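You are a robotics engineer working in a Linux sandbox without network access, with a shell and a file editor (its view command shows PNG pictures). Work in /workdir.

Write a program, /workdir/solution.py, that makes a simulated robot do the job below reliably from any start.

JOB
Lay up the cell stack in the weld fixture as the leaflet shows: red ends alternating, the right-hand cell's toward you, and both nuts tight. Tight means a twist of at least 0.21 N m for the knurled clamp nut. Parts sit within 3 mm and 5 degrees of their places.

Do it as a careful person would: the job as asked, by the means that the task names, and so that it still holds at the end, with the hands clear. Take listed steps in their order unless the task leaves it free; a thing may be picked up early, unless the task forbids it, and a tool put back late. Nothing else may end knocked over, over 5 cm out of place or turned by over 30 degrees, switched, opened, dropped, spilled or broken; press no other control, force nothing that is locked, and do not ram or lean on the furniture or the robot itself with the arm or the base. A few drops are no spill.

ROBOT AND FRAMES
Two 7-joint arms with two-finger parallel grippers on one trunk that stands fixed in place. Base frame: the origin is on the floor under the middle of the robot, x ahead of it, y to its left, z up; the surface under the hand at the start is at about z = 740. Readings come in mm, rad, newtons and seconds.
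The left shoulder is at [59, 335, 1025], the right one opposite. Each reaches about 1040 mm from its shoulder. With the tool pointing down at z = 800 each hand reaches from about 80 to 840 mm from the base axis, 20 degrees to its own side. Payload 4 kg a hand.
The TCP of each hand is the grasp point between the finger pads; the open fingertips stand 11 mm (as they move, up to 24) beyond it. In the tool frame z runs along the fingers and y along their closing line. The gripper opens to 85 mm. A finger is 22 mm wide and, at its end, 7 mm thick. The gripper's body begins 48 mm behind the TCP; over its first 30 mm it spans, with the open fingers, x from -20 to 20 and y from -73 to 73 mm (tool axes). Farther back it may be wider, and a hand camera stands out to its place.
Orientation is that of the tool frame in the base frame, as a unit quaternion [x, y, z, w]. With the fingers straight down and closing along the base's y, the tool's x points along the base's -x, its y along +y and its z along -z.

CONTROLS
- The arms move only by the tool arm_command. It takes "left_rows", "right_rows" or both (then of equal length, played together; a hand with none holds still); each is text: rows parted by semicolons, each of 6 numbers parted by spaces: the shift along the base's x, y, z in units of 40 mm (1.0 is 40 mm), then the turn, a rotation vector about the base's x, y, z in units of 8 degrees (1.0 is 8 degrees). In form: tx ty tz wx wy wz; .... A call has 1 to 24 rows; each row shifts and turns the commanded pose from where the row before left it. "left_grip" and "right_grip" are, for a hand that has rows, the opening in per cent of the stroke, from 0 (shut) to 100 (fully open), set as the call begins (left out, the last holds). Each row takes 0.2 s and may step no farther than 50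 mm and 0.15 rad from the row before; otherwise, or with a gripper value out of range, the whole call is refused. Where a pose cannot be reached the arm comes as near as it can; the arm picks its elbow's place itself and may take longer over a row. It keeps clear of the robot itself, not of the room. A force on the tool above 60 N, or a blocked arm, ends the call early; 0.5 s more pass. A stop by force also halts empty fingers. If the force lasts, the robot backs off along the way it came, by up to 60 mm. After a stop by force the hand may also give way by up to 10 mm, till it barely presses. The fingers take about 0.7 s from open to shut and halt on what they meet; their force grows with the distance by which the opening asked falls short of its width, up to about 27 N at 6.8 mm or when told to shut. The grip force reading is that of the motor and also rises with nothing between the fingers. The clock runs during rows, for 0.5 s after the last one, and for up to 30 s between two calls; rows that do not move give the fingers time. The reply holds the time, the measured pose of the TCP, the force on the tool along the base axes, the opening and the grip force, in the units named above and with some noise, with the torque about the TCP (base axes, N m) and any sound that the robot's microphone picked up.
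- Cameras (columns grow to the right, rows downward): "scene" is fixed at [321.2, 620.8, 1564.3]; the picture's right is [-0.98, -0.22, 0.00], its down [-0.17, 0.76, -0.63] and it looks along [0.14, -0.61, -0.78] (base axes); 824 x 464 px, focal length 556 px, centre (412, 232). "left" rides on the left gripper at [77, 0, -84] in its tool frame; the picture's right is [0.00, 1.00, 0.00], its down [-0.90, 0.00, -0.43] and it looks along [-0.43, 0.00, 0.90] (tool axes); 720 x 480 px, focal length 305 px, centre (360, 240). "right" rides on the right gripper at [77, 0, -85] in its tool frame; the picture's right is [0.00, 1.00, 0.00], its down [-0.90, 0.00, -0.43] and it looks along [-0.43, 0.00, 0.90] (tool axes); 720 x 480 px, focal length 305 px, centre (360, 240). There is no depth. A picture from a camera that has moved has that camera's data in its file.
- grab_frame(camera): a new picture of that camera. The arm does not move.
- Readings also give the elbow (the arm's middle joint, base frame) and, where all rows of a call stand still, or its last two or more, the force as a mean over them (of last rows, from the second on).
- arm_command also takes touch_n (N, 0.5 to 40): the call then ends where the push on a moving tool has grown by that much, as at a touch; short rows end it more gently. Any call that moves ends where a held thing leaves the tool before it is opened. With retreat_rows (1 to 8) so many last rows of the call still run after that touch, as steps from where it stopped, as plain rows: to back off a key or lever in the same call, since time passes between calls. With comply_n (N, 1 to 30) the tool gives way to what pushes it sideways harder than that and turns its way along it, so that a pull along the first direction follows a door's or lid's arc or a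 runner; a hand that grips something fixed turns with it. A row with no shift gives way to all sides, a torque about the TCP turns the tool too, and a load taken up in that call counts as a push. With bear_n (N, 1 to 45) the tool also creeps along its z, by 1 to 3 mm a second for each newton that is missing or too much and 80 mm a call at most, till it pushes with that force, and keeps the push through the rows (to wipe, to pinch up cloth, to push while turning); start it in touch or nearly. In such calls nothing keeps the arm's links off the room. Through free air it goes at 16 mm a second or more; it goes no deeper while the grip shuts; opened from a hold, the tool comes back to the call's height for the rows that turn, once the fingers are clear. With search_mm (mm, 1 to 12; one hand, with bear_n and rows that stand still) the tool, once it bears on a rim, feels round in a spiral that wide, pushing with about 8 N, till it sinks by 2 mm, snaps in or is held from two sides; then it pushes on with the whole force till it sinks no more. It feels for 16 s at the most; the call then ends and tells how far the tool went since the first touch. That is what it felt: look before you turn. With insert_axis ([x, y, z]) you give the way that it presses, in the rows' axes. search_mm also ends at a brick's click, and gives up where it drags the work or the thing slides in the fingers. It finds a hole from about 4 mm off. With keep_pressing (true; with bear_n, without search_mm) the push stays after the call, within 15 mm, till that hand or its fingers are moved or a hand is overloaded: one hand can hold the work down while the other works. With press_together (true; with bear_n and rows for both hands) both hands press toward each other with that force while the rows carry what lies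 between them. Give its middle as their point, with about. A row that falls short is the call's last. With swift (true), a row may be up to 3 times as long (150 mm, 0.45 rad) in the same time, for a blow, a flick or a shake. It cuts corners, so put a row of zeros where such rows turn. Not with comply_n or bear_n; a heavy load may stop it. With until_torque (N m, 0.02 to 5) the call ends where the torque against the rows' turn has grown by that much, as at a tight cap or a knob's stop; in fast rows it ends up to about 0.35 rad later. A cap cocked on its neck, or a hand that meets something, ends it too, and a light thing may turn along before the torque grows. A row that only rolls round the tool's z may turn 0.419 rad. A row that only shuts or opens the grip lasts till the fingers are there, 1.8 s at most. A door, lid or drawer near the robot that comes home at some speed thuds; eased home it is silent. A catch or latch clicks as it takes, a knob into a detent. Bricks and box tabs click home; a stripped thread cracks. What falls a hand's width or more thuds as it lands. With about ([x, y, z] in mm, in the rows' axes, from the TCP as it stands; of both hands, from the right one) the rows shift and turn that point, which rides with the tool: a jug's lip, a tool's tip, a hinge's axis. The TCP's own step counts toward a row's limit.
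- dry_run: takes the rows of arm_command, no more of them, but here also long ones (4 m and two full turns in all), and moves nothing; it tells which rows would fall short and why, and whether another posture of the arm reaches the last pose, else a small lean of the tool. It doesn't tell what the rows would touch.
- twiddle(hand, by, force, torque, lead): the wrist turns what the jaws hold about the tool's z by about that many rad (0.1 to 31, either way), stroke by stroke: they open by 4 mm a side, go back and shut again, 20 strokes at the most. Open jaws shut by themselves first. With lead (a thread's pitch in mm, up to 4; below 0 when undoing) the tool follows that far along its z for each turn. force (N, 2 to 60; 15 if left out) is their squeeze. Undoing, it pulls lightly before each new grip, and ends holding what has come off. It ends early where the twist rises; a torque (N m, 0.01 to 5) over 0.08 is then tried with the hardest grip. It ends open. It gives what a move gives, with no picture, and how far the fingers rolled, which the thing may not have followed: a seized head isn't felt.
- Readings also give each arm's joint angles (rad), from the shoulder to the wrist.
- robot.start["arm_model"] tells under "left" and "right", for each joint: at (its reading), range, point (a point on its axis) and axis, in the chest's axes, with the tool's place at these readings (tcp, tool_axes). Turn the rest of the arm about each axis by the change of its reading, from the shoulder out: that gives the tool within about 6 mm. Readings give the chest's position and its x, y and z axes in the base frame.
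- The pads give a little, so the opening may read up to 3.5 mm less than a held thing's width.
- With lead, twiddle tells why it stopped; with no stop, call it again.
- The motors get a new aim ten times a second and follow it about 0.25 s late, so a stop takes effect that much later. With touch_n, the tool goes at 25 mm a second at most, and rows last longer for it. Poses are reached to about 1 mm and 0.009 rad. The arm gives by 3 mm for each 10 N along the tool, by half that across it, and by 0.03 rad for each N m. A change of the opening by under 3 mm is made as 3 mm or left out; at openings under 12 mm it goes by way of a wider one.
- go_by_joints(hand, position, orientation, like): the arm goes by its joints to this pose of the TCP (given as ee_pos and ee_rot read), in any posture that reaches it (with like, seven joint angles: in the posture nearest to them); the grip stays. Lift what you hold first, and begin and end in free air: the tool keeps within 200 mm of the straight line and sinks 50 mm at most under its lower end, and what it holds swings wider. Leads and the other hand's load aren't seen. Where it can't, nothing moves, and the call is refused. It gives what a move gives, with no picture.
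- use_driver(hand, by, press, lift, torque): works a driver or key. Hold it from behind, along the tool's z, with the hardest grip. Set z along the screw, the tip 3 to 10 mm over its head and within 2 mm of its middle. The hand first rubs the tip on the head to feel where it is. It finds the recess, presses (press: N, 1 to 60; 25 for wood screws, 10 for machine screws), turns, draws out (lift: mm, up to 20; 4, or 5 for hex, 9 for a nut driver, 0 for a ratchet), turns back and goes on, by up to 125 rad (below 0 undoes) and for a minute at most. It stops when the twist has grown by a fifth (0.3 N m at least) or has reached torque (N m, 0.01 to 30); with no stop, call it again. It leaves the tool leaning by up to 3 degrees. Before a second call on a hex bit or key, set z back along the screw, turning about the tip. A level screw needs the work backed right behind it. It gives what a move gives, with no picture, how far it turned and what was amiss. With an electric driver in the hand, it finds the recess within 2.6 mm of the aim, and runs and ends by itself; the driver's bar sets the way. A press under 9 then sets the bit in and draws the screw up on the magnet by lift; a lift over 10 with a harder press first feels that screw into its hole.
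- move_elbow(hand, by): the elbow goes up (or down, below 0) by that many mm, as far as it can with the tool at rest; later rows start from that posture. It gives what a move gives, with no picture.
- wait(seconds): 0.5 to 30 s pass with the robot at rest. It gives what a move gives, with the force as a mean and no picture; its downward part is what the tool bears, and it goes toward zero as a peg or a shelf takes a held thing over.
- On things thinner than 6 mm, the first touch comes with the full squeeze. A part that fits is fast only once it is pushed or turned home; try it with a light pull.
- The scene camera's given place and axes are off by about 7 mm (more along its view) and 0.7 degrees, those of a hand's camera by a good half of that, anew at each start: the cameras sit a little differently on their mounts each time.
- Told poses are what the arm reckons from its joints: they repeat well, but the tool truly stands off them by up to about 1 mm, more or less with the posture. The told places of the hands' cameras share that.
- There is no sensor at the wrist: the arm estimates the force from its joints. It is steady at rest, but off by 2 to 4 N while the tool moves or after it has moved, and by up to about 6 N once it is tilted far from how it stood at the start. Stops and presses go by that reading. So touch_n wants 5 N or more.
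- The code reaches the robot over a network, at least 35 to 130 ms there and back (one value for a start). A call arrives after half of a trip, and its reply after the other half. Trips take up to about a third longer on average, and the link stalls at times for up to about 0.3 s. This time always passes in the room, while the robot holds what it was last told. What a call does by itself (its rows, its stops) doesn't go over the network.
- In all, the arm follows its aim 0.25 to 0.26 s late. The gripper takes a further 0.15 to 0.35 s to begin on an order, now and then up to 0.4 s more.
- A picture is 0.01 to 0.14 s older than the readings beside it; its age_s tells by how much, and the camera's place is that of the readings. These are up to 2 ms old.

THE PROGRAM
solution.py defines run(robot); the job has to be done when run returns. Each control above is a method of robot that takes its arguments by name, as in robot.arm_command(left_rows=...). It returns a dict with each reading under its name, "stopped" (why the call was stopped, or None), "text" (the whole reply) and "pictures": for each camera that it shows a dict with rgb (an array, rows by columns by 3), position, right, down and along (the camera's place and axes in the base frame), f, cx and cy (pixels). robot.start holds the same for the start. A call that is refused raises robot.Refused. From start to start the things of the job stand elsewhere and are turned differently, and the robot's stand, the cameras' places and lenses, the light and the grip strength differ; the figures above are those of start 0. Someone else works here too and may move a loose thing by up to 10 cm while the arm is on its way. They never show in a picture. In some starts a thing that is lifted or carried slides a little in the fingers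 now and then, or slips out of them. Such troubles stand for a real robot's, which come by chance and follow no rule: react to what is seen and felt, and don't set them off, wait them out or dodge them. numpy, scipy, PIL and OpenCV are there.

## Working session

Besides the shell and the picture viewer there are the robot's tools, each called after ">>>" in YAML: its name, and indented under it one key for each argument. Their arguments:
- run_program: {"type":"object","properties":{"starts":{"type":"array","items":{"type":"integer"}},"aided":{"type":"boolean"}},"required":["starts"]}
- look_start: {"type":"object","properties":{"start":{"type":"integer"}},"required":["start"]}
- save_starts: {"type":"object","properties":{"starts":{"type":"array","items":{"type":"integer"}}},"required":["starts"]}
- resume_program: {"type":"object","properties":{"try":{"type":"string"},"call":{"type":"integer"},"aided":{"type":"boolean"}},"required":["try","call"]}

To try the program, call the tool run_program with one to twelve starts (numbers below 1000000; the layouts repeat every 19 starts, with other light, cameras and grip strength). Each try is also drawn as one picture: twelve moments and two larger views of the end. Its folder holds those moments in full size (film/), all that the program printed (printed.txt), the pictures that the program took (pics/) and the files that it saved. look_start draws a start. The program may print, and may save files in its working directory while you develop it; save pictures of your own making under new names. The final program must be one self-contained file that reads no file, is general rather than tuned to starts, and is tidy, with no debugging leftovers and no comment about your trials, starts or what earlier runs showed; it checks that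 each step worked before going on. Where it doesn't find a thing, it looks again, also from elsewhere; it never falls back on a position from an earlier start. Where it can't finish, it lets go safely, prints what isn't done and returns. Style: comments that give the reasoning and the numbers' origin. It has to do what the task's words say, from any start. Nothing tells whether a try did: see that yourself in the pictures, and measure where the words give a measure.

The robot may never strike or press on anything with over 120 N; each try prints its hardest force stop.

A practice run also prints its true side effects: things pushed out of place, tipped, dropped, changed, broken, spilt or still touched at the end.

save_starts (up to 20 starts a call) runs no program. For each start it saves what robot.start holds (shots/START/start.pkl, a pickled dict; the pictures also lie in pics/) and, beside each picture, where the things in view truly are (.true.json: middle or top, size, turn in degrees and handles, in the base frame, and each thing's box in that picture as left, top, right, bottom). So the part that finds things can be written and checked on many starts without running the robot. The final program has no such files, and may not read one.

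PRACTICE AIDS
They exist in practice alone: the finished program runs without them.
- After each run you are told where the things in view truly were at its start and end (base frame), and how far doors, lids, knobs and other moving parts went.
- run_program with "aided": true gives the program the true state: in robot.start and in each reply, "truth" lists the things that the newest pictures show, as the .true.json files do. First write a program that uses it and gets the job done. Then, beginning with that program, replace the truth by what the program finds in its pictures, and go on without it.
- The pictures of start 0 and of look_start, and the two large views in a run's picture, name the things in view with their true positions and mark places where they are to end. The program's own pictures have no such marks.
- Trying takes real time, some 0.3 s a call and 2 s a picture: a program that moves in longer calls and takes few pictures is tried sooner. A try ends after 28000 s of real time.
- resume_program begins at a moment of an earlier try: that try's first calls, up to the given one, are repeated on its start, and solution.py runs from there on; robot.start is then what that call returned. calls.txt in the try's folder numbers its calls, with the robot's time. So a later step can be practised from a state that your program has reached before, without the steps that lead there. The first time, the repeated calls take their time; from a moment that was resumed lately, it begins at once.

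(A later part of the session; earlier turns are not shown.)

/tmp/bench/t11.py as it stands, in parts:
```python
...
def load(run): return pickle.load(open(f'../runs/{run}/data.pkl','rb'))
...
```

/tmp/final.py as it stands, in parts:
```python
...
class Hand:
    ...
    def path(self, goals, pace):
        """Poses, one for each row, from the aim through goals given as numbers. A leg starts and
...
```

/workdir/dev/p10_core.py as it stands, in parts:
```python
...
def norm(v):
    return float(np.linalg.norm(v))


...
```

View /workdir/v/m.png

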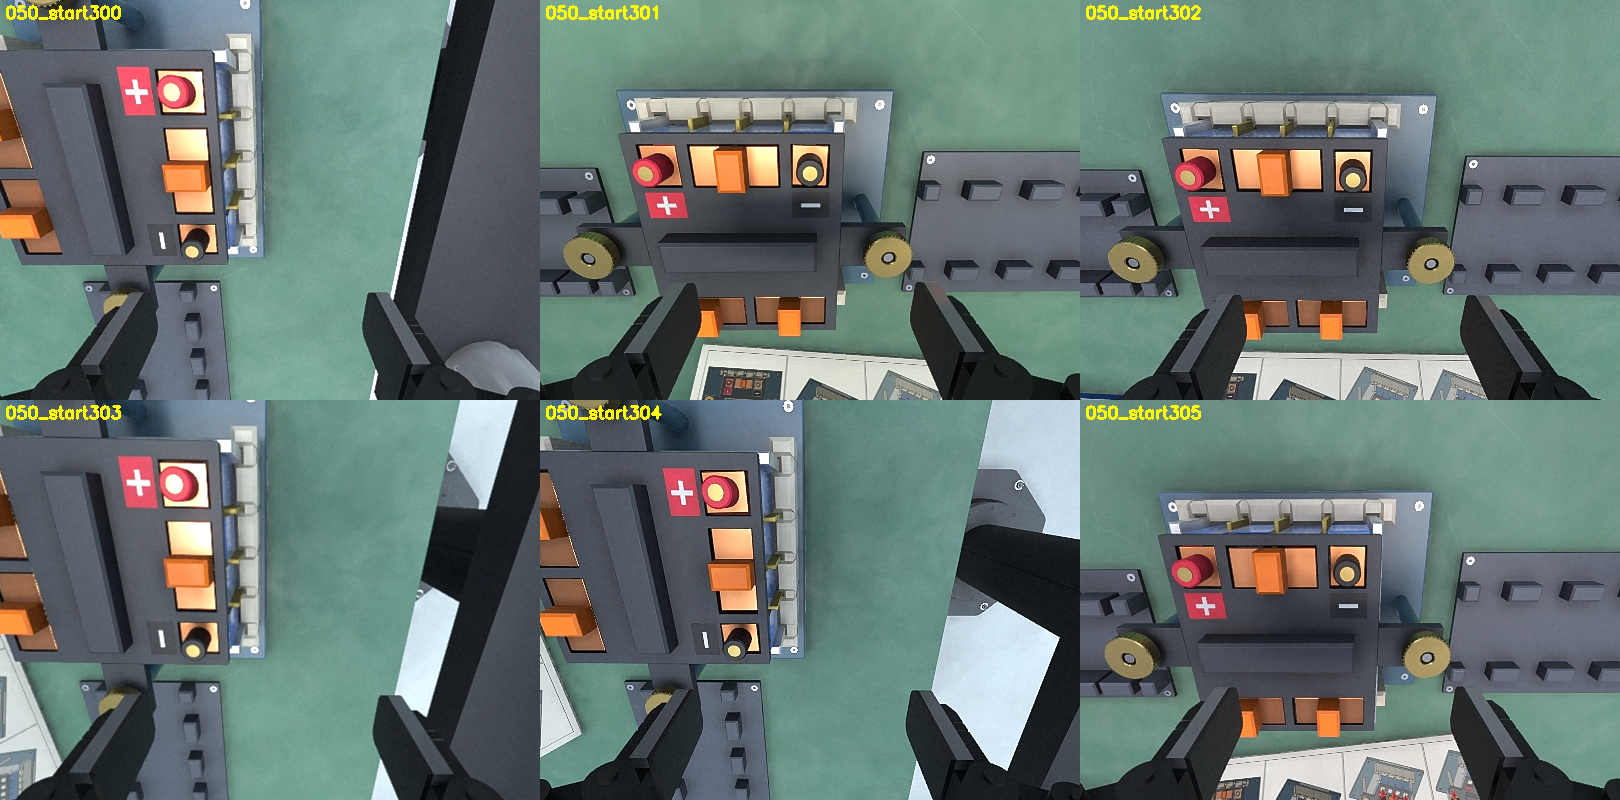

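```bash
cd /workdir/dev; cat > chk.py <<'EOF'
# for each run: the picture that shows the cells before the carrier goes on, and one that shows both nuts
import sys,glob,os,json,cv2,numpy as np
def proj(J,p):
    d=np.array(p)-np.array(J['position']); z=d@np.array(J['along'])
    return J['cx']+J['f']*d@np.array(J['right'])/z, J['cy']+J['f']*d@np.array(J['down'])/z, z
def top(f,c,z,half=(100,130),s=1.6):
    J=json.load(open(f[:-4]+'.json')); im=cv2.imread(f)
    ys=c[1]+half[1]-np.arange(int(2*half[1]*s))/s; xs=c[0]+half[0]-np.arange(int(2*half[0]*s))/s
    X,Y=np.meshgrid(xs,ys,indexing='ij'); P=np.stack([X,Y,np.full_like(X,z)],-1)-np.array(J['position'])
    Z=P@np.array(J['along']); u=J['cx']+J['f']*(P@np.array(J['right']))/Z; v=J['cy']+J['f']*(P@np.array(J['down']))/Z
    o=cv2.remap(im,u.astype('f4'),v.astype('f4'),cv2.INTER_LINEAR)
    return o,((u>0)&(u<720)&(v>0)&(v<400)&(Z>0)).mean(),np.linalg.norm(np.array(J['position'])-[c[0],c[1],z])
rows=[]
for a in sys.argv[1:]:
    run,x,y=a.split(','); c=(float(x),float(y))
    F=sorted([f for f in glob.glob(f'/workdir/runs/{run}/pics/*.png') if 'scene' not in f],key=lambda f:int(os.path.basename(f).split('_')[0]))
    best=(0,None); last=None
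    for f in F:
        o,cov,d=top(f,c,843)
        if cov<0.8 or d>400: continue
        b,g,r=[k.astype(float) for k in cv2.split(o[40:-40,100:-100])]
        red=((r>1.7*g)&(r>1.3*b)&(r>60)&(b>0.6*g)).mean()
        if red>best[0]: best=(red,o,f)
    for f in F[::-1]:
        o,cov,d=top(f,c,870)
        if cov>0.97 and d<400: last=(o,f); break
    col=[]
    for o,f in (best[1:],last):
        o=cv2.convertScaleAbs(o,alpha=min(2.0,110/o.mean())); cv2.putText(o,run[4:]+' '+os.path.basename(f),(5,18),0,0.55,(0,255,255),2); col.append(o)
    rows.append(np.vstack(col))
while len(rows)%3 and len(rows)>4: rows.append(rows[0]*0)
cv2.imwrite('/workdir/v/m.png',np.hstack(rows) if len(rows)<=4 else np.vstack([np.hstack(rows[i:i+3]) for i in range(0,len(rows),3)]))
EOF
cat /workdir/runs/050_start300/pics/618_left.json; echo; time python3 chk.py 050_start300,447,35 050_start303,497,-65 050_start304,597,-115 050_start305,497,-65
```

```text
{"position": [436.8, -5.6, 1040.1], "right": [-1.0, 0.0065, -0.0002], "down": [0.0058, 0.904, 0.4274], "along": [0.003, 0.4274, -0.904], "f": 305.1, "cx": 360.0, "cy": 240.0, "age_s": 0.076}
real	0m13.474s
user	0m12.330s
sys	0m1.484s
```

View /workdir/v/m.png

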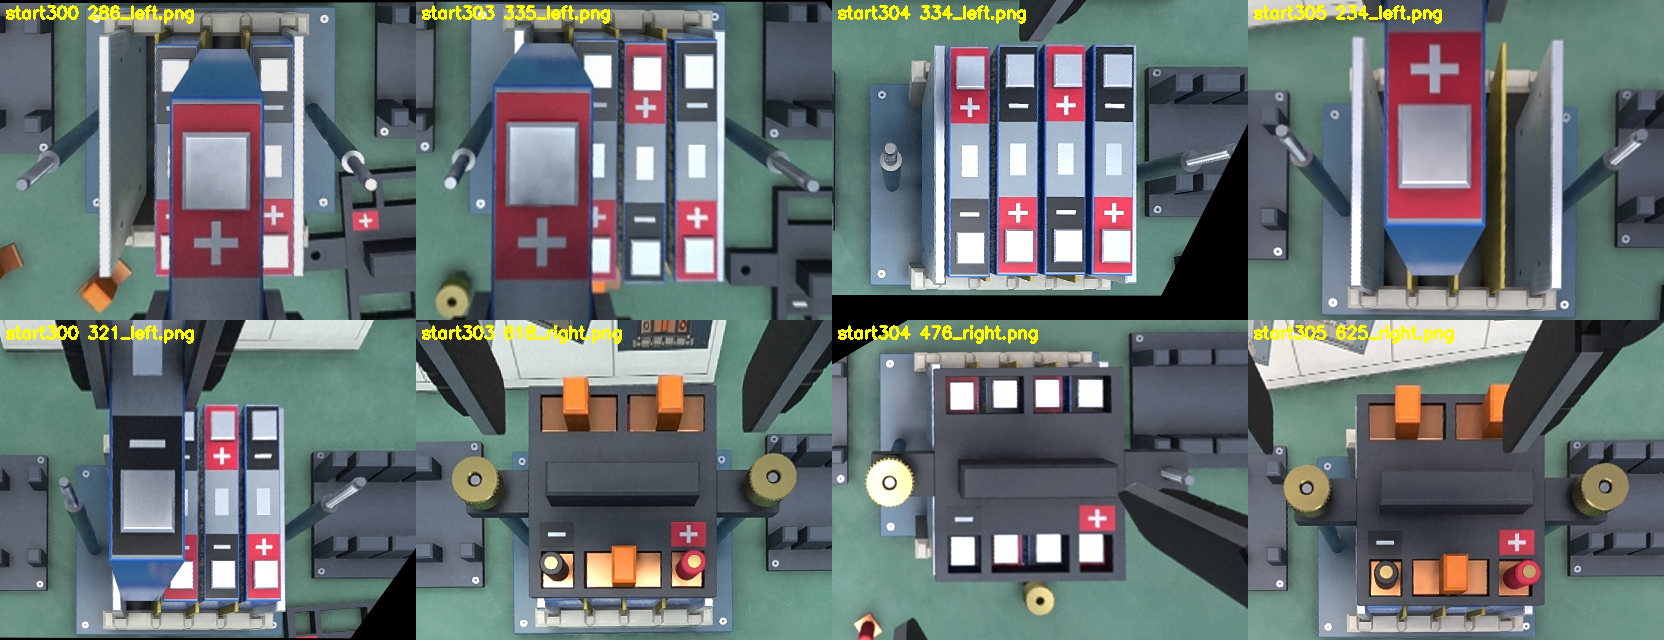

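```bash
cd /workdir/dev; cat > chk.py <<'EOF'
# for each run: a top view of the four cells before the carrier goes on, and the latest clear view of each nut
import sys,glob,os,json,cv2,numpy as np
def top(im,J,c,z,half=(85,80),s=1.5):
    ys=c[1]+half[1]-np.arange(int(2*half[1]*s))/s; xs=c[0]+half[0]-np.arange(int(2*half[0]*s))/s
    X,Y=np.meshgrid(xs,ys,indexing='ij'); P=np.stack([X,Y,np.full_like(X,z)],-1)-np.array(J['position'])
    Z=P@np.array(J['along']); u=J['cx']+J['f']*(P@np.array(J['right']))/Z; v=J['cy']+J['f']*(P@np.array(J['down']))/Z
    o=cv2.remap(im,u.astype('f4'),v.astype('f4'),cv2.INTER_LINEAR)
    return o,((u>0)&(u<720)&(v>0)&(v<480)&(Z>0)).mean(),np.linalg.norm(np.array(J['position'])-[c[0],c[1],z])
def redness(o):
    b,g,r=[k.astype(float) for k in cv2.split(o)]
    return (r>1.7*g)&(r>1.3*b)&(r>50)
cols=[]
for a in sys.argv[1:]:
    run,x,y=a.split(','); c=(float(x),float(y))
    F=sorted([f for f in glob.glob(f'/workdir/runs/{run}/pics/*.png') if 'scene' not in f],key=lambda f:int(os.path.basename(f).split('_')[0]))
    best=(-9,None,None); nuts={}
    for f in F:
        im=cv2.imread(f); J=json.load(open(f[:-4]+'.json'))
        o,cov,d=top(im,J,c,846)
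        if cov>0.9 and d<450:
            R=redness(o); sc=[]
            for dy in (45.5,15.2,-15.2,-45.5):
                u=int((80-dy)*1.5); far=R[int(44*1.5):int(58*1.5),u-15:u+15].mean(); near=R[int(112*1.5):int(126*1.5),u-15:u+15].mean()
                sc.append(abs(far-near))
            if min(sc)>best[0]: best=(min(sc),o,f)
        for side in (1,-1):
            o,cov,d=top(im,J,(c[0],c[1]+96*side),869,(22,22),120/44)
            if cov>0.99 and d<450:
                b,g,r=[k.astype(float) for k in cv2.split(o)]; yy,xx=np.mgrid[:o.shape[0],:o.shape[1]]; ring=(np.hypot(yy-60,xx-60)>18)&(np.hypot(yy-60,xx-60)<34)
                if ((r>1.15*b)&(g>1.1*b)&(r>0.85*g)&(r>50))[ring].mean()>0.8: nuts[side]=(o,f)
    def lab(o,t):
        o=cv2.convertScaleAbs(o,alpha=min(2.0,110/o.mean())); cv2.putText(o,t,(3,12),0,0.42,(0,255,255),1); return o
    num=lambda f:os.path.basename(f).split('_')[0]
    n=[lab(cv2.resize(nuts[s][0],(120,120)),num(nuts[s][1])+'/'+num(F[-1])) if s in nuts else np.zeros((120,120,3),'u1') for s in (1,-1)]
    cols.append(np.vstack([lab(best[1],run[4:]+' '+num(best[2])),np.hstack(n)]))
while len(cols)%6 and len(cols)>6: cols.append(cols[0]*0)
cv2.imwrite('/workdir/v/m.png',np.vstack([np.hstack(cols[i:i+6]) for i in range(0,len(cols),6)]))
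EOF
time python3 chk.py 050_start300,447,35 050_start301,547,-65 050_start302,447,-165 050_start303,497,-65 050_start304,597,-115 050_start305,497,-65; cp /workdir/v/m.png /workdir/v/m050.png
```

```text
real	0m14.447s
user	0m13.536s
sys	0m0.892s
```

View /workdir/v/m050.png

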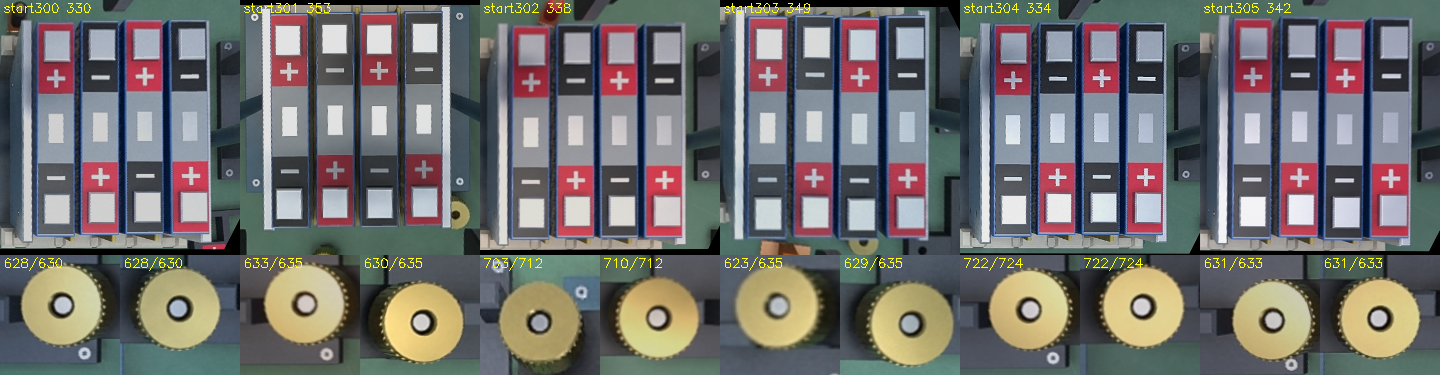

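>>> run_program:
  starts: [306,307,309,312,313,314]
  aided: false

```text
start 306: the program ran to its end; ended at 1409 s after 652 calls; force stops 0; side effects: none; picture: runs/051_start306/film.png
truly, at the start (base frame, mm): prismatic cell middle [600.0, 392.0, 787.0], turned -77.0 degrees; prismatic cell middle [682.0, 234.0, 793.0], turned -90.0 degrees; prismatic cell middle [682.0, 176.0, 793.0], turned -90.0 degrees; prismatic cell middle [667.0, 74.0, 787.0], turned -90.0 degrees; pressure plate middle [692.0, -245.0, 788.0], turned -90.0 degrees; pressure plate middle [692.0, -405.0, 788.0], turned -90.0 degrees; insulating separator middle [692.0, -283.0, 786.0], turned -90.0 degrees; insulating separator middle [692.0, -326.0, 786.0], turned -90.0 degrees; insulating separator middle [692.0, -363.0, 786.0], turned -90.0 degrees; busbar carrier middle [495.0, -438.0, 753.0], turned -102.0 degrees; bridge busbar middle [524.0, 96.0, 750.0], turned -120.0 degrees; bridge busbar middle [466.0, 41.0, 750.0], turned 85.0 degrees; bridge busbar middle [786.0, -96.0, 750.0], turned 145.0 degrees; black pole lug middle [497.0, 201.0, 751.0], turned -24.0 degrees; red pole lug middle [455.0, 125.0, 751.0], turned -40.0 degrees; knurled clamp nut middle [515.0, -36.0, 748.0], turned -140.0 degrees
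truly, at the end (base frame, mm): prismatic cell middle [647.0, -49.0, 801.0], turned 90.0 degrees; prismatic cell middle [648.0, -80.0, 801.0], turned -90.0 degrees; prismatic cell middle [647.0, -110.0, 801.0], turned 89.0 degrees; prismatic cell middle [646.0, -18.0, 801.0], turned -90.0 degrees; pressure plate middle [647.0, -1.0, 796.0], turned -90.0 degrees; pressure plate middle [648.0, -128.0, 796.0], turned -90.0 degrees; insulating separator middle [646.0, -65.0, 794.0], turned -90.0 degrees; insulating separator middle [647.0, -34.0, 794.0], turned -90.0 degrees; insulating separator middle [648.0, -95.0, 794.0], turned -90.0 degrees; busbar carrier middle [647.0, -65.0, 858.0], turned -90.0 degrees; bridge busbar middle [702.0, -96.0, 859.0], turned -90.0 degrees; bridge busbar middle [703.0, -36.0, 859.0], turned 90.0 degrees; bridge busbar middle [593.0, -65.0, 859.0], turned -90.0 degrees; black pole lug middle [593.0, -20.0, 860.0], turned -90.0 degrees; red pole lug middle [591.0, -111.0, 860.0], turned -89.0 degrees; knurled clamp nut middle [647.0, -161.0, 862.0], turned 39.0 degrees
The stack is laid up and both nuts are tight.

start 307: the program ran to its end; ended at 1603 s after 726 calls; force stops 0; side effects: none; picture: runs/051_start307/film.png
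truly, at the start (base frame, mm): prismatic cell middle [653.0, 319.0, 791.0], turned 174.0 degrees; prismatic cell middle [632.0, 184.0, 793.0], turned -90.0 degrees; prismatic cell middle [632.0, 126.0, 793.0], turned -90.0 degrees; prismatic cell middle [632.0, 68.0, 793.0], turned -90.0 degrees; pressure plate middle [642.0, -295.0, 788.0], turned -90.0 degrees; pressure plate middle [642.0, -455.0, 788.0], turned -90.0 degrees; insulating separator middle [642.0, -334.0, 786.0], turned -90.0 degrees; insulating separator middle [642.0, -376.0, 786.0], turned -90.0 degrees; insulating separator middle [642.0, -414.0, 786.0], turned -90.0 degrees; busbar carrier middle [466.0, -401.0, 753.0], turned -89.0 degrees; bridge busbar middle [488.0, 216.0, 750.0], turned 20.0 degrees; bridge busbar middle [406.0, 59.0, 750.0], turned 169.0 degrees; bridge busbar middle [405.0, 129.0, 750.0], turned -77.0 degrees; black pole lug middle [510.0, 81.0, 751.0], turned 120.0 degrees; red pole lug middle [707.0, 10.0, 751.0], turned -170.0 degrees; knurled clamp nut middle [434.0, -60.0, 748.0], turned -125.0 degrees
truly, at the end (base frame, mm): prismatic cell middle [596.0, -100.0, 801.0], turned 90.0 degrees; prismatic cell middle [598.0, -70.0, 801.0], turned -90.0 degrees; prismatic cell middle [598.0, -130.0, 801.0], turned -90.0 degrees; prismatic cell middle [596.0, -160.0, 801.0], turned 90.0 degrees; pressure plate middle [597.0, -51.0, 796.0], turned -90.0 degrees; pressure plate middle [597.0, -178.0, 796.0], turned -90.0 degrees; insulating separator middle [597.0, -115.0, 794.0], turned -90.0 degrees; insulating separator middle [597.0, -85.0, 794.0], turned -90.0 degrees; insulating separator middle [597.0, -145.0, 794.0], turned -90.0 degrees; busbar carrier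 middle [597.0, -115.0, 858.0], turned -90.0 degrees; bridge busbar middle [543.0, -114.0, 859.0], turned 90.0 degrees; bridge busbar middle [652.0, -146.0, 859.0], turned -91.0 degrees; bridge busbar middle [653.0, -85.0, 859.0], turned -90.0 degrees; black pole lug middle [543.0, -70.0, 860.0], turned 90.0 degrees; red pole lug middle [541.0, -160.0, 860.0], turned -91.0 degrees; knurled clamp nut middle [597.0, -19.0, 862.0], turned 135.0 degrees
Trouble: the pressure plate slipped out of the fingers
Trouble: the bridge busbar slipped out of the fingers
Trouble: the bridge busbar slipped out of the fingers
The stack is laid up and both nuts are tight.

start 309: the program ran to its end; ended at 1355 s after 623 calls; force stops 0; side effects: none; picture: runs/051_start309/film.png
truly, at the start (base frame, mm): prismatic cell middle [582.0, 192.0, 793.0], turned -90.0 degrees; prismatic cell middle [582.0, 134.0, 793.0], turned -90.0 degrees; prismatic cell middle [582.0, 76.0, 793.0], turned -90.0 degrees; prismatic cell middle [582.0, 18.0, 793.0], turned -90.0 degrees; pressure plate middle [592.0, -345.0, 788.0], turned -90.0 degrees; pressure plate middle [592.0, -505.0, 788.0], turned -90.0 degrees; insulating separator middle [592.0, -384.0, 786.0], turned -90.0 degrees; insulating separator middle [592.0, -426.0, 786.0], turned -90.0 degrees; insulating separator middle [592.0, -464.0, 786.0], turned -90.0 degrees; busbar carrier middle [392.0, -420.0, 753.0], turned -90.0 degrees; bridge busbar middle [443.0, 142.0, 750.0], turned -132.0 degrees; bridge busbar middle [362.0, -94.0, 750.0], turned -87.0 degrees; bridge busbar middle [437.0, -6.0, 750.0], turned -115.0 degrees; black pole lug middle [371.0, 43.0, 751.0], turned 101.0 degrees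; red pole lug middle [708.0, -113.0, 751.0], turned -172.0 degrees; knurled clamp nut middle [358.0, -31.0, 748.0], turned -91.0 degrees
truly, at the end (base frame, mm): prismatic cell middle [546.0, -119.0, 801.0], turned -91.0 degrees; prismatic cell middle [546.0, -180.0, 801.0], turned -90.0 degrees; prismatic cell middle [548.0, -211.0, 801.0], turned 90.0 degrees; prismatic cell middle [546.0, -150.0, 801.0], turned 90.0 degrees; pressure plate middle [547.0, -101.0, 796.0], turned -90.0 degrees; pressure plate middle [547.0, -228.0, 796.0], turned -90.0 degrees; insulating separator middle [548.0, -165.0, 794.0], turned -90.0 degrees; insulating separator middle [547.0, -135.0, 794.0], turned -90.0 degrees; insulating separator middle [547.0, -195.0, 794.0], turned -90.0 degrees; busbar carrier middle [547.0, -164.0, 858.0], turned -90.0 degrees; bridge busbar middle [493.0, -164.0, 859.0], turned -90.0 degrees; bridge busbar middle [602.0, -195.0, 859.0], turned -90.0 degrees; bridge busbar middle [603.0, -134.0, 859.0], turned -90.0 degrees; black pole lug middle [493.0, -119.0, 860.0], turned 88.0 degrees; red pole lug middle [493.0, -211.0, 860.0], turned -90.0 degrees; knurled clamp nut middle [547.0, -69.0, 862.0], turned 170.0 degrees
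Trouble: the bridge busbar slipped out of the fingers
Trouble: the black pole lug slipped out of the fingers
The stack is laid up and both nuts are tight.

start 312: the program ran to its end; ended at 1935 s after 772 calls; force stops 0; side effects: st cell2 on the floor; picture: runs/051_start312/film.png
truly, at the start (base frame, mm): prismatic cell middle [877.0, 253.0, 787.0], turned 88.0 degrees; prismatic cell middle [682.0, 234.0, 793.0], turned -90.0 degrees; prismatic cell middle [682.0, 176.0, 793.0], turned -90.0 degrees; prismatic cell middle [682.0, 118.0, 793.0], turned -90.0 degrees; pressure plate middle [692.0, -245.0, 788.0], turned -90.0 degrees; pressure plate middle [692.0, -405.0, 788.0], turned -90.0 degrees; insulating separator middle [692.0, -283.0, 786.0], turned -90.0 degrees; insulating separator middle [692.0, -326.0, 786.0], turned -90.0 degrees; insulating separator middle [692.0, -363.0, 786.0], turned -90.0 degrees; busbar carrier middle [501.0, -356.0, 753.0], turned 87.0 degrees; bridge busbar middle [486.0, 121.0, 750.0], turned 39.0 degrees; bridge busbar middle [768.0, 57.0, 750.0], turned -110.0 degrees; bridge busbar middle [489.0, -81.0, 750.0], turned -24.0 degrees; black pole lug middle [546.0, 97.0, 751.0], turned 38.0 degrees; red pole lug middle [427.0, 181.0, 751.0], turned -84.0 degrees; knurled clamp nut middle [476.0, 48.0, 748.0], turned -4.0 degrees
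truly, at the end (base frame, mm): prismatic cell middle [647.0, -79.0, 801.0], turned -90.0 degrees; prismatic cell middle [648.0, -49.0, 801.0], turned 90.0 degrees; prismatic cell middle [348.0, -11.0, 13.0], turned 145.0 degrees; prismatic cell middle [647.0, -111.0, 801.0], turned 90.0 degrees; pressure plate middle [647.0, -1.0, 796.0], turned -90.0 degrees; pressure plate middle [646.0, -129.0, 796.0], turned -90.0 degrees; insulating separator middle [647.0, -64.0, 794.0], turned -90.0 degrees; insulating separator middle [647.0, -34.0, 794.0], turned -90.0 degrees; busbar carrier middle [501.0, -356.0, 753.0], turned 87.0 degrees; bridge busbar middle [486.0, 121.0, 750.0], turned 39.0 degrees; bridge busbar middle [427.0, -126.0, 750.0], turned 90.0 degrees; bridge busbar middle [488.0, -84.0, 750.0], turned -25.0 degrees; black pole lug middle [546.0, 97.0, 751.0], turned 38.0 degrees; red pole lug middle [427.0, 181.0, 751.0], turned -84.0 degrees; knurled clamp nut middle [478.0, 55.0, 748.0], turned -4.0 degrees; knurled clamp nut middle [476.0, -178.0, 748.0], turned -24.0 degrees
Trouble: the cell slipped out of the fingers
Trouble: the cell slipped out of the fingers
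Trouble: the cell had to be pushed from where it lay
Trouble: no cell was found
Trouble: no cell was found
Trouble: no cell was found
Giving up: a step could not be finished
Not in place: cell 4 from the right, carrier, left nut, right nut, far left bridge, far right bridge, near bridge, black lug, red lug

start 313: the program ran to its end; ended at 1676 s after 714 calls; force stops 0; side effects: none; picture: runs/051_start313/film.png
truly, at the start (base frame, mm): prismatic cell middle [664.0, 457.0, 753.0], turned 122.0 degrees; prismatic cell middle [632.0, 284.0, 793.0], turned -90.0 degrees; prismatic cell middle [632.0, 226.0, 793.0], turned -90.0 degrees; prismatic cell middle [675.0, 118.0, 787.0], turned -90.0 degrees; pressure plate middle [642.0, -195.0, 788.0], turned -90.0 degrees; pressure plate middle [642.0, -355.0, 788.0], turned -90.0 degrees; insulating separator middle [642.0, -234.0, 786.0], turned -90.0 degrees; insulating separator middle [642.0, -276.0, 786.0], turned -90.0 degrees; insulating separator middle [642.0, -314.0, 786.0], turned -90.0 degrees; busbar carrier middle [461.0, -317.0, 753.0], turned -93.0 degrees; bridge busbar middle [426.0, 340.0, 750.0], turned -16.0 degrees; bridge busbar middle [420.0, 119.0, 750.0], turned 86.0 degrees; bridge busbar middle [396.0, 4.0, 750.0], turned 94.0 degrees; black pole lug middle [438.0, 214.0, 751.0], turned 68.0 degrees; red pole lug middle [424.0, -150.0, 751.0], turned 91.0 degrees; knurled clamp nut middle [483.0, -58.0, 748.0], turned 60.0 degrees
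truly, at the end (base frame, mm): prismatic cell middle [598.0, 31.0, 801.0], turned -90.0 degrees; prismatic cell middle [598.0, -61.0, 801.0], turned 90.0 degrees; prismatic cell middle [597.0, 0.0, 801.0], turned 90.0 degrees; prismatic cell middle [598.0, -29.0, 801.0], turned -90.0 degrees; pressure plate middle [597.0, 49.0, 796.0], turned -90.0 degrees; pressure plate middle [598.0, -78.0, 796.0], turned -90.0 degrees; insulating separator middle [597.0, -15.0, 794.0], turned -90.0 degrees; insulating separator middle [597.0, -45.0, 794.0], turned -90.0 degrees; insulating separator middle [596.0, 15.0, 794.0], turned -90.0 degrees; busbar carrier middle [597.0, -14.0, 858.0], turned -91.0 degrees; bridge busbar middle [542.0, -14.0, 859.0], turned -90.0 degrees; bridge busbar middle [653.0, 15.0, 859.0], turned 89.0 degrees; bridge busbar middle [653.0, -45.0, 859.0], turned 89.0 degrees; black pole lug middle [543.0, 32.0, 860.0], turned 90.0 degrees; red pole lug middle [542.0, -59.0, 860.0], turned 89.0 degrees; knurled clamp nut middle [597.0, -111.0, 862.0], turned 52.0 degrees
Trouble: the cell had to be pushed from where it lay
Trouble: the bridge busbar is no longer where it was
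Trouble: the bridge busbar slipped out of the fingers
The stack is laid up and both nuts are tight.

start 314: the program ran to its end; ended at 1471 s after 666 calls; force stops 0; side effects: none; picture: runs/051_start314/film.png
truly, at the start (base frame, mm): prismatic cell middle [556.0, 338.0, 792.0], turned -127.0 degrees; prismatic cell middle [582.0, 234.0, 793.0], turned -90.0 degrees; prismatic cell middle [582.0, 176.0, 793.0], turned -90.0 degrees; prismatic cell middle [582.0, 118.0, 793.0], turned -90.0 degrees; pressure plate middle [592.0, -245.0, 788.0], turned -90.0 degrees; pressure plate middle [592.0, -405.0, 788.0], turned -90.0 degrees; insulating separator middle [592.0, -284.0, 786.0], turned -90.0 degrees; insulating separator middle [592.0, -326.0, 786.0], turned -90.0 degrees; insulating separator middle [592.0, -364.0, 786.0], turned -90.0 degrees; busbar carrier middle [407.0, -334.0, 753.0], turned -94.0 degrees; bridge busbar middle [409.0, 332.0, 750.0], turned 128.0 degrees; bridge busbar middle [456.0, 231.0, 750.0], turned -58.0 degrees; bridge busbar middle [383.0, 102.0, 750.0], turned 43.0 degrees; black pole lug middle [390.0, 43.0, 751.0], turned -178.0 degrees; red pole lug middle [398.0, 210.0, 751.0], turned -64.0 degrees; knurled clamp nut middle [374.0, -63.0, 748.0], turned 156.0 degrees
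truly, at the end (base frame, mm): prismatic cell middle [548.0, -19.0, 801.0], turned -90.0 degrees; prismatic cell middle [546.0, -80.0, 801.0], turned -90.0 degrees; prismatic cell middle [547.0, -110.0, 801.0], turned 90.0 degrees; prismatic cell middle [547.0, -49.0, 801.0], turned 90.0 degrees; pressure plate middle [546.0, -1.0, 796.0], turned -90.0 degrees; pressure plate middle [548.0, -128.0, 796.0], turned -90.0 degrees; insulating separator middle [547.0, -64.0, 794.0], turned -90.0 degrees; insulating separator middle [547.0, -35.0, 794.0], turned -90.0 degrees; insulating separator middle [547.0, -95.0, 794.0], turned -90.0 degrees; busbar carrier middle [546.0, -64.0, 858.0], turned -90.0 degrees; bridge busbar middle [492.0, -65.0, 859.0], turned 90.0 degrees; bridge busbar middle [602.0, -95.0, 859.0], turned -90.0 degrees; bridge busbar middle [602.0, -35.0, 859.0], turned 90.0 degrees; black pole lug middle [491.0, -19.0, 860.0], turned 87.0 degrees; red pole lug middle [492.0, -109.0, 860.0], turned -90.0 degrees; knurled clamp nut middle [547.0, 31.0, 862.0], turned 59.0 degrees
Trouble: the busbar carrier is no longer where it was
The stack is laid up and both nuts are tight.
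```

```bash
cd /workdir/dev; cp ../solution.py ../bak/final_m.py; python3 chk.py 051_start306,647,-65 051_start307,597,-115 051_start309,547,-165 051_start313,597,-15 051_start314,547,-65; cp /workdir/v/m.png /workdir/v/m051.png; head -5 /workdir/runs/051_start312/calls.txt | cut -c1-300; wc /workdir/runs/051_start312/calls.txt; ls /workdir/runs/051_start312/film
```

```text
1 4.6 s arm_command
2 7.8 s arm_command
3 7.9 s grab_frame
4 11.9 s arm_command
5 12.0 s grab_frame
  772  3088 18360 /workdir/runs/051_start312/calls.txt
00_0s.png
01_55s.png
02_119s.png
03_201s.png
04_282s.png
05_446s.png
06_649s.png
07_947s.png
08_1111s.png
09_1369s.png
10_1615s.png
11_1935s.png
```

View /workdir/v/m051.png

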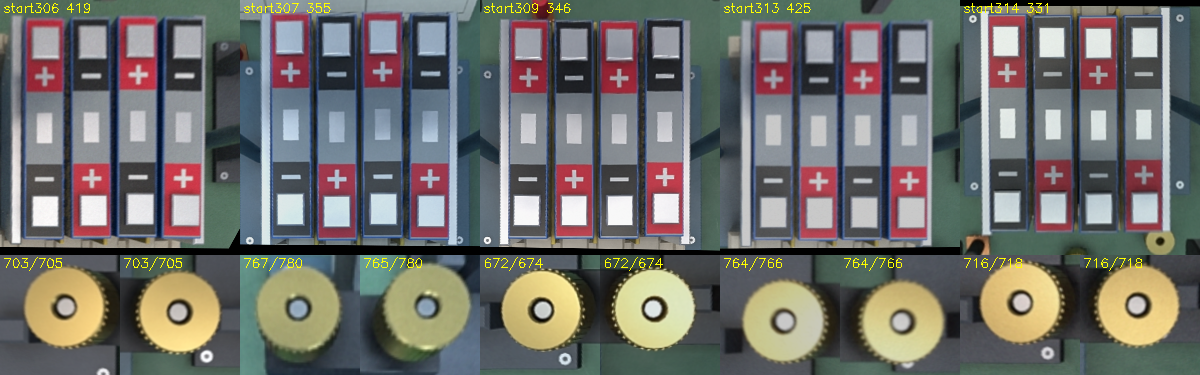

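View /workdir/runs/051_start312/film.png

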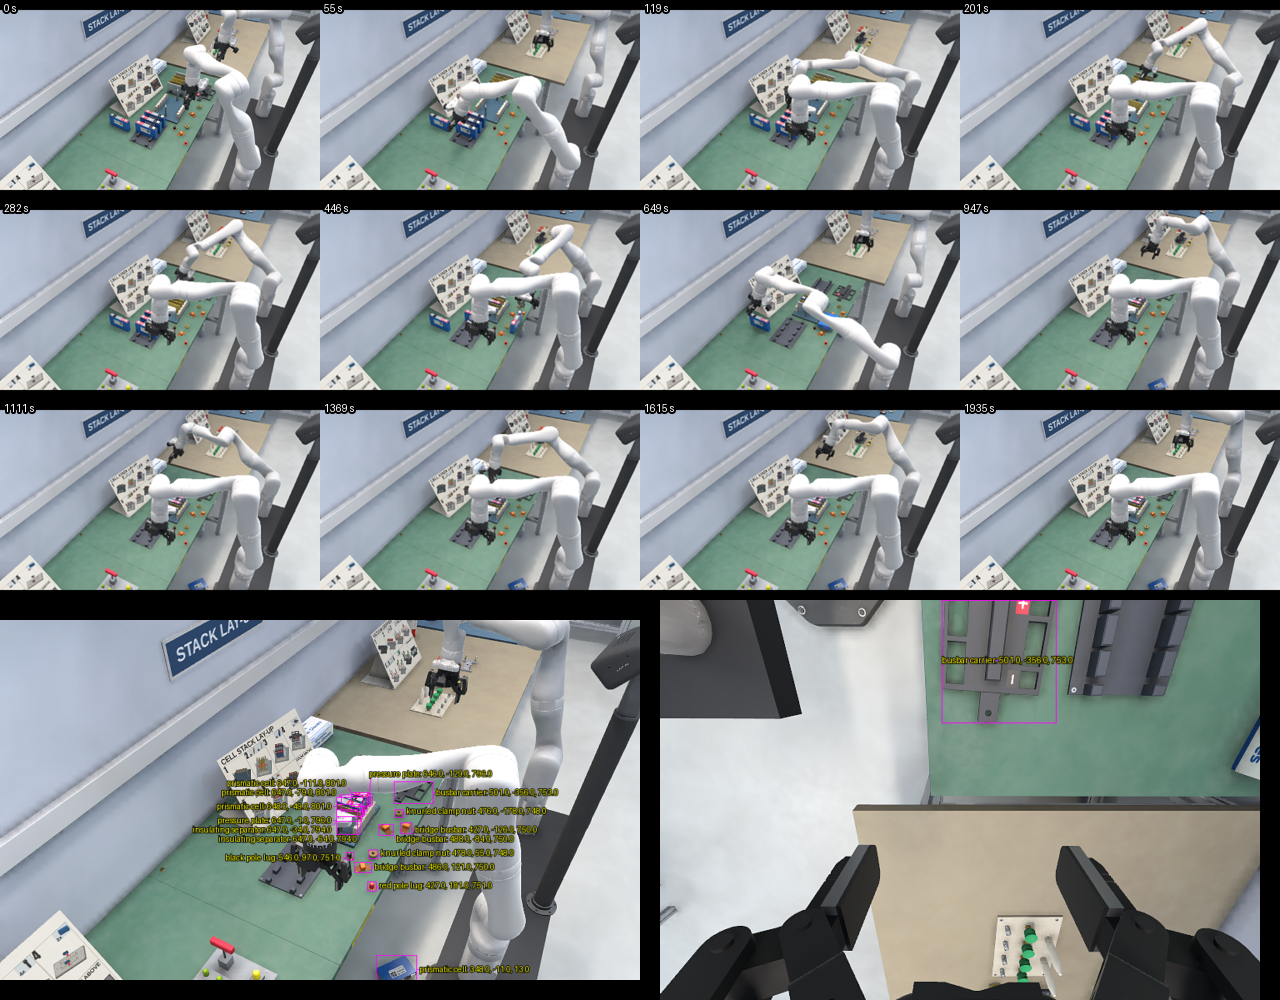

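```bash
cd /workdir/runs/051_start312; awk '$2>380 && $2<950 {printf "%s:%d%s ", $1, $2, substr($4,1,1)}' calls.txt; echo; ls pics/*.png | xargs -n1 basename | sort -n | awk -F_ '$1>220 && $1<520' | tr '\n' ' '; cd /workdir/dev; grep -n "def " p80_*.py p70_*.py; cat mont.py
```

```text
217:380a 218:380g 219:381a 220:381g 221:382a 222:382g 223:388a 224:389a 225:390a 226:392a 227:394a 228:394g 229:395a 230:395g 231:402d 232:404a 233:404g 234:406a 235:407a 236:408g 237:409a 238:411a 239:412a 240:413a 241:416a 242:420a 243:422a 244:422g 245:424a 246:427a 247:428a 248:430a 249:436a 250:441a 251:441d 252:446a 253:446g 254:447a 255:449a 256:449g 257:450a 258:452a 259:453a 260:455a 261:456a 262:462a 263:464a 264:464g 265:468a 266:468g 267:471a 268:472g 269:475a 270:476g 271:482d 272:488a 273:492a 274:492g 275:494a 276:496a 277:496g 278:497a 279:499a 280:500a 281:502a 282:503a 283:504a 284:505g 285:508a 286:509g 287:512a 288:512g 289:516a 290:516g 291:551a 292:551d 293:555a 294:555g 295:557a 296:558a 297:558g 298:559a 299:561a 300:562a 301:564a 302:566a 303:571a 304:573a 305:575a 306:575g 307:576a 308:580a 309:581a 310:583a 311:589a 312:593a 313:593d 314:599a 315:599g 316:601a 317:602a 318:602g 319:603a 320:605a 321:607a 322:608a 323:610a 324:614a 325:615a 326:615g 327:616a 328:617g 329:618a 330:618g 331:624a 332:625a 333:627a 334:628a 335:630a 336:630g 337:631a 338:632g 339:642a 340:642d 341:643d 342:648a 343:648g 344:650a 345:652a 346:652g 347:653a 348:655a 349:656a 350:659a 351:661a 352:666a 353:670a 354:672a 355:672g 356:673a 357:677a 358:678a 359:679a 360:686d 361:687a 362:693a 363:695a 364:695g 365:697a 366:698a 367:698g 368:699a 369:701a 370:703a 371:704a 372:706a 373:710a 374:711a 375:711g 376:712a 377:712g 378:713a 379:713g 380:715a 381:715g 382:716a 383:716g 384:721a 385:723a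 386:724a 387:725a 388:727a 389:727g 390:730a 391:730g 392:743d 393:745a 394:747a 395:750a 396:754a 397:756a 398:758a 399:764a 400:768a 401:769g 402:773a 403:773g 404:777a 405:777g 406:780a 407:781g 408:809a 409:809d 410:814a 411:816a 412:816g 413:817a 414:818a 415:820a 416:821a 417:825a 418:827a 419:828a 420:834a 421:839a 422:839d 423:844a 424:844g 425:850a 426:852a 427:852g 428:856a 429:856g 430:860a 431:860g 432:864a 433:864g 434:886a 435:890a 436:890g 437:893a 438:893g 439:899a 440:900a 441:900g 442:903a 443:903g 444:905a 445:905g 446:909a 447:914a 448:914g 449:916a 450:916g 451:922a 452:924a 453:924g 454:927a 455:927g 456:930a 457:930g 458:941a 459:946a 
221_right.png 227_right.png 229_right.png 234_left.png 237_left.png 247_left.png 249_left.png 251_left.png 253_left.png 255_left.png 261_left.png 264_left.png 267_left.png 270_left.png 279_left.png 289_right.png 292_right.png 300_right.png 302_right.png 305_right.png 307_right.png 311_right.png 314_right.png 322_right.png 324_right.png 326_right.png 328_right.png 333_left.png 336_left.png 345_left.png 355_right.png 358_right.png 367_right.png 369_right.png 371_right.png 377_right.png 379_right.png 385_left.png 388_left.png 397_left.png 407_left.png 410_left.png 418_left.png 420_left.png 422_left.png 424_left.png 426_left.png 433_left.png 435_left.png 446_left.png 448_left.png 450_left.png 452_left.png 458_right.png 470_left.png 474_left.png 476_left.png 478_left.png 480_left.png 483_right.png 485_right.png 489_right.png 491_right.png 493_right.png 496_left.png 498_left.png 501_left.png 503_left.png 505_left.png 510_right.png 513_right.png 516_right.png 519_right.png p80_job.py:11:    def __init__(self, robot):
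p80_job.py:24:    def park(self, hand):
p80_job.py:27:    def other(self, hand):
p80_job.py:30:    def use(self, hand):
p80_job.py:38:    def look(self, hand, target, height, yaw, lean=0.0):
p80_job.py:49:    def spot_fixture(self, views):
p80_job.py:61:    def calibrate(self, hand, T):
p80_job.py:81:    def sweep(self, hand, turn=0):
p80_job.py:89:    def survey(self):
p80_job.py:104:    def search_round(self, kind, near):
p80_job.py:126:    def search(self, kind):
p80_job.py:143:    def inspect(self, move):
p80_job.py:158:    def approach(self, move):
p80_job.py:173:    def grab(self, move):
p80_job.py:195:    def back_out(self, move):
p80_job.py:202:    def lift(self, move):
p80_job.py:217:    def stand_up(self, move):
p80_job.py:222:    def shove(self, thing):
p80_job.py:247:    def meet(self, move):
p80_job.py:261:    def hand_over(self, move):
p80_job.py:285:    def withdraw(self, hand):
p80_job.py:291:    def gauge(self, move, view):
p80_job.py:299:    def witness(self, move):
p80_job.py:314:    def sight(self, move):
p80_job.py:328:    def let_go(self, move, T, loose=True):
p80_job.py:335:    def set_down(self, move, T):
p80_job.py:345:    def line_up(self, move, offset):
p80_job.py:362:    def insert(self, move):
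p80_job.py:394:    def twiddle(self, move, by, torque):
p80_job.py:410:    def tighten(self, move, proud):
p80_job.py:422:    def wring(self, move):
p80_job.py:439:    def press(self, move):
p80_job.py:449:    def seated(self, move):
p80_job.py:458:    def confirm(self, move):
p80_job.py:479:    def choose(self, moves):
p80_job.py:493:    def best_move(self, planners, place):
p80_job.py:500:    def find(self, places):
p80_job.py:510:    def adopt(self, places):
p80_job.py:522:    def plan(self, places):
p80_job.py:547:    def advance(self, places):
p80_job.py:576:    def tidy_up(self):
p80_job.py:594:    def work(self, step):
p80_job.py:618:    def do(self):
p80_job.py:632:def run(robot):
p70_plan.py:9:    def __init__(self, name, kind, at, entry, yaw=0, thread=0.0):
p70_plan.py:14:    def seats(self, T):
p70_plan.py:18:    def guides(self, thing, fixture):
p70_plan.py:29:def make_steps():
p70_plan.py:53:def opening(width, play):
p70_plan.py:64:    def __init__(self, kind, side, width, depth, lean, cost, use, sink=0.0):
p70_plan.py:78:    def squared(self, hold):
p70_plan.py:84:    def slanted(self, roll):
p70_plan.py:93:    def hooked(self, sign):
p70_plan.py:104:def top_grasps(kind, sides, depths, best_lean, x=0.0, leans=range(-48, 49, 6)):
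p70_plan.py:113:def rim_grasps(kind, width, depth, leans=range(-45, 46, 15)):
p70_plan.py:123:def slanted_grasps(kind, width):
p70_plan.py:127:def edge_grasps(kind, width, thickness):
p70_plan.py:145:def terminal_grasps():
p70_plan.py:152:def lug_grasps(kind):
p70_plan.py:184:def strain(hand, T, kind):
p70_plan.py:193:def clearance(poses, widths, obstacles):
p70_plan.py:199:def crowding(room):
p70_plan.py:203:def pick_pose(hand, grasp, T):
p70_plan.py:208:def pick_costs(hands, bench, thing, obstacles):
p70_plan.py:230:def put_costs(holds, T, entry, obstacles, short=0.0):
p70_plan.py:245:def place_costs(holds, place, fixture, obstacles):
p70_plan.py:264:    def __init__(self, cost, hand, grasp, thing, goal, place=None, relay=False, swing=0.0):
p70_plan.py:276:    def __init__(self, hands, bench, thing, after=None):
p70_plan.py:286:    def is_free(self, place):
p70_plan.py:292:    def direct(self, place):
p70_plan.py:300:    def arrivals(self, place):
p70_plan.py:306:    def indirect(self, place):
p70_plan.py:309:    def free_spots(self, rest):
p70_plan.py:323:    def staging(self, place):
p70_plan.py:338:    def rolling(self):
p70_plan.py:354:    def raising(self):
p70_plan.py:369:    def takings(self, taker, place):
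p70_plan.py:378:    def meetings(self, giver, hold, width, takings):
p70_plan.py:399:    def relays(self, place):
p70_plan.py:410:    def refuge(self, hand, grasp, otherwise):
p70_plan.py:421:    def clearing(self):
p70_plan.py:426:    def pushers(self, frame, far):
p70_plan.py:442:    def draggers(self, frame, far):
p70_plan.py:456:    def pushed(self, shift):
p70_plan.py:462:    def pushes(self):
p70_plan.py:487:    def way_out(self, grasp):
p70_plan.py:495:def poking(hand, T, width):
p70_plan.py:500:def rising(T):
p70_plan.py:510:def swung(arc, hold, swing):
p70_plan.py:518:def hemmed_in(hands, bench, fixture, places):
import sys
from PIL import Image
# usage: mont.py out cols scale rot files...
out,cols,sc,rot=sys.argv[1],int(sys.argv[2]),float(sys.argv[3]),int(sys.argv[4])
ims=[Image.open(f).convert('RGB').rotate(rot,expand=True) for f in sys.argv[5:]]
ims=[i.resize((int(i.width*sc),int(i.height*sc)),Image.LANCZOS) for i in ims]
w=max(i.width for i in ims);h=max(i.height for i in ims)
W=Image.new('RGB',(w*cols,h*((len(ims)+cols-1)//cols)))
for k,i in enumerate(ims): W.paste(i,((k%cols)*w,(k//cols)*h))
W.save(out)
```

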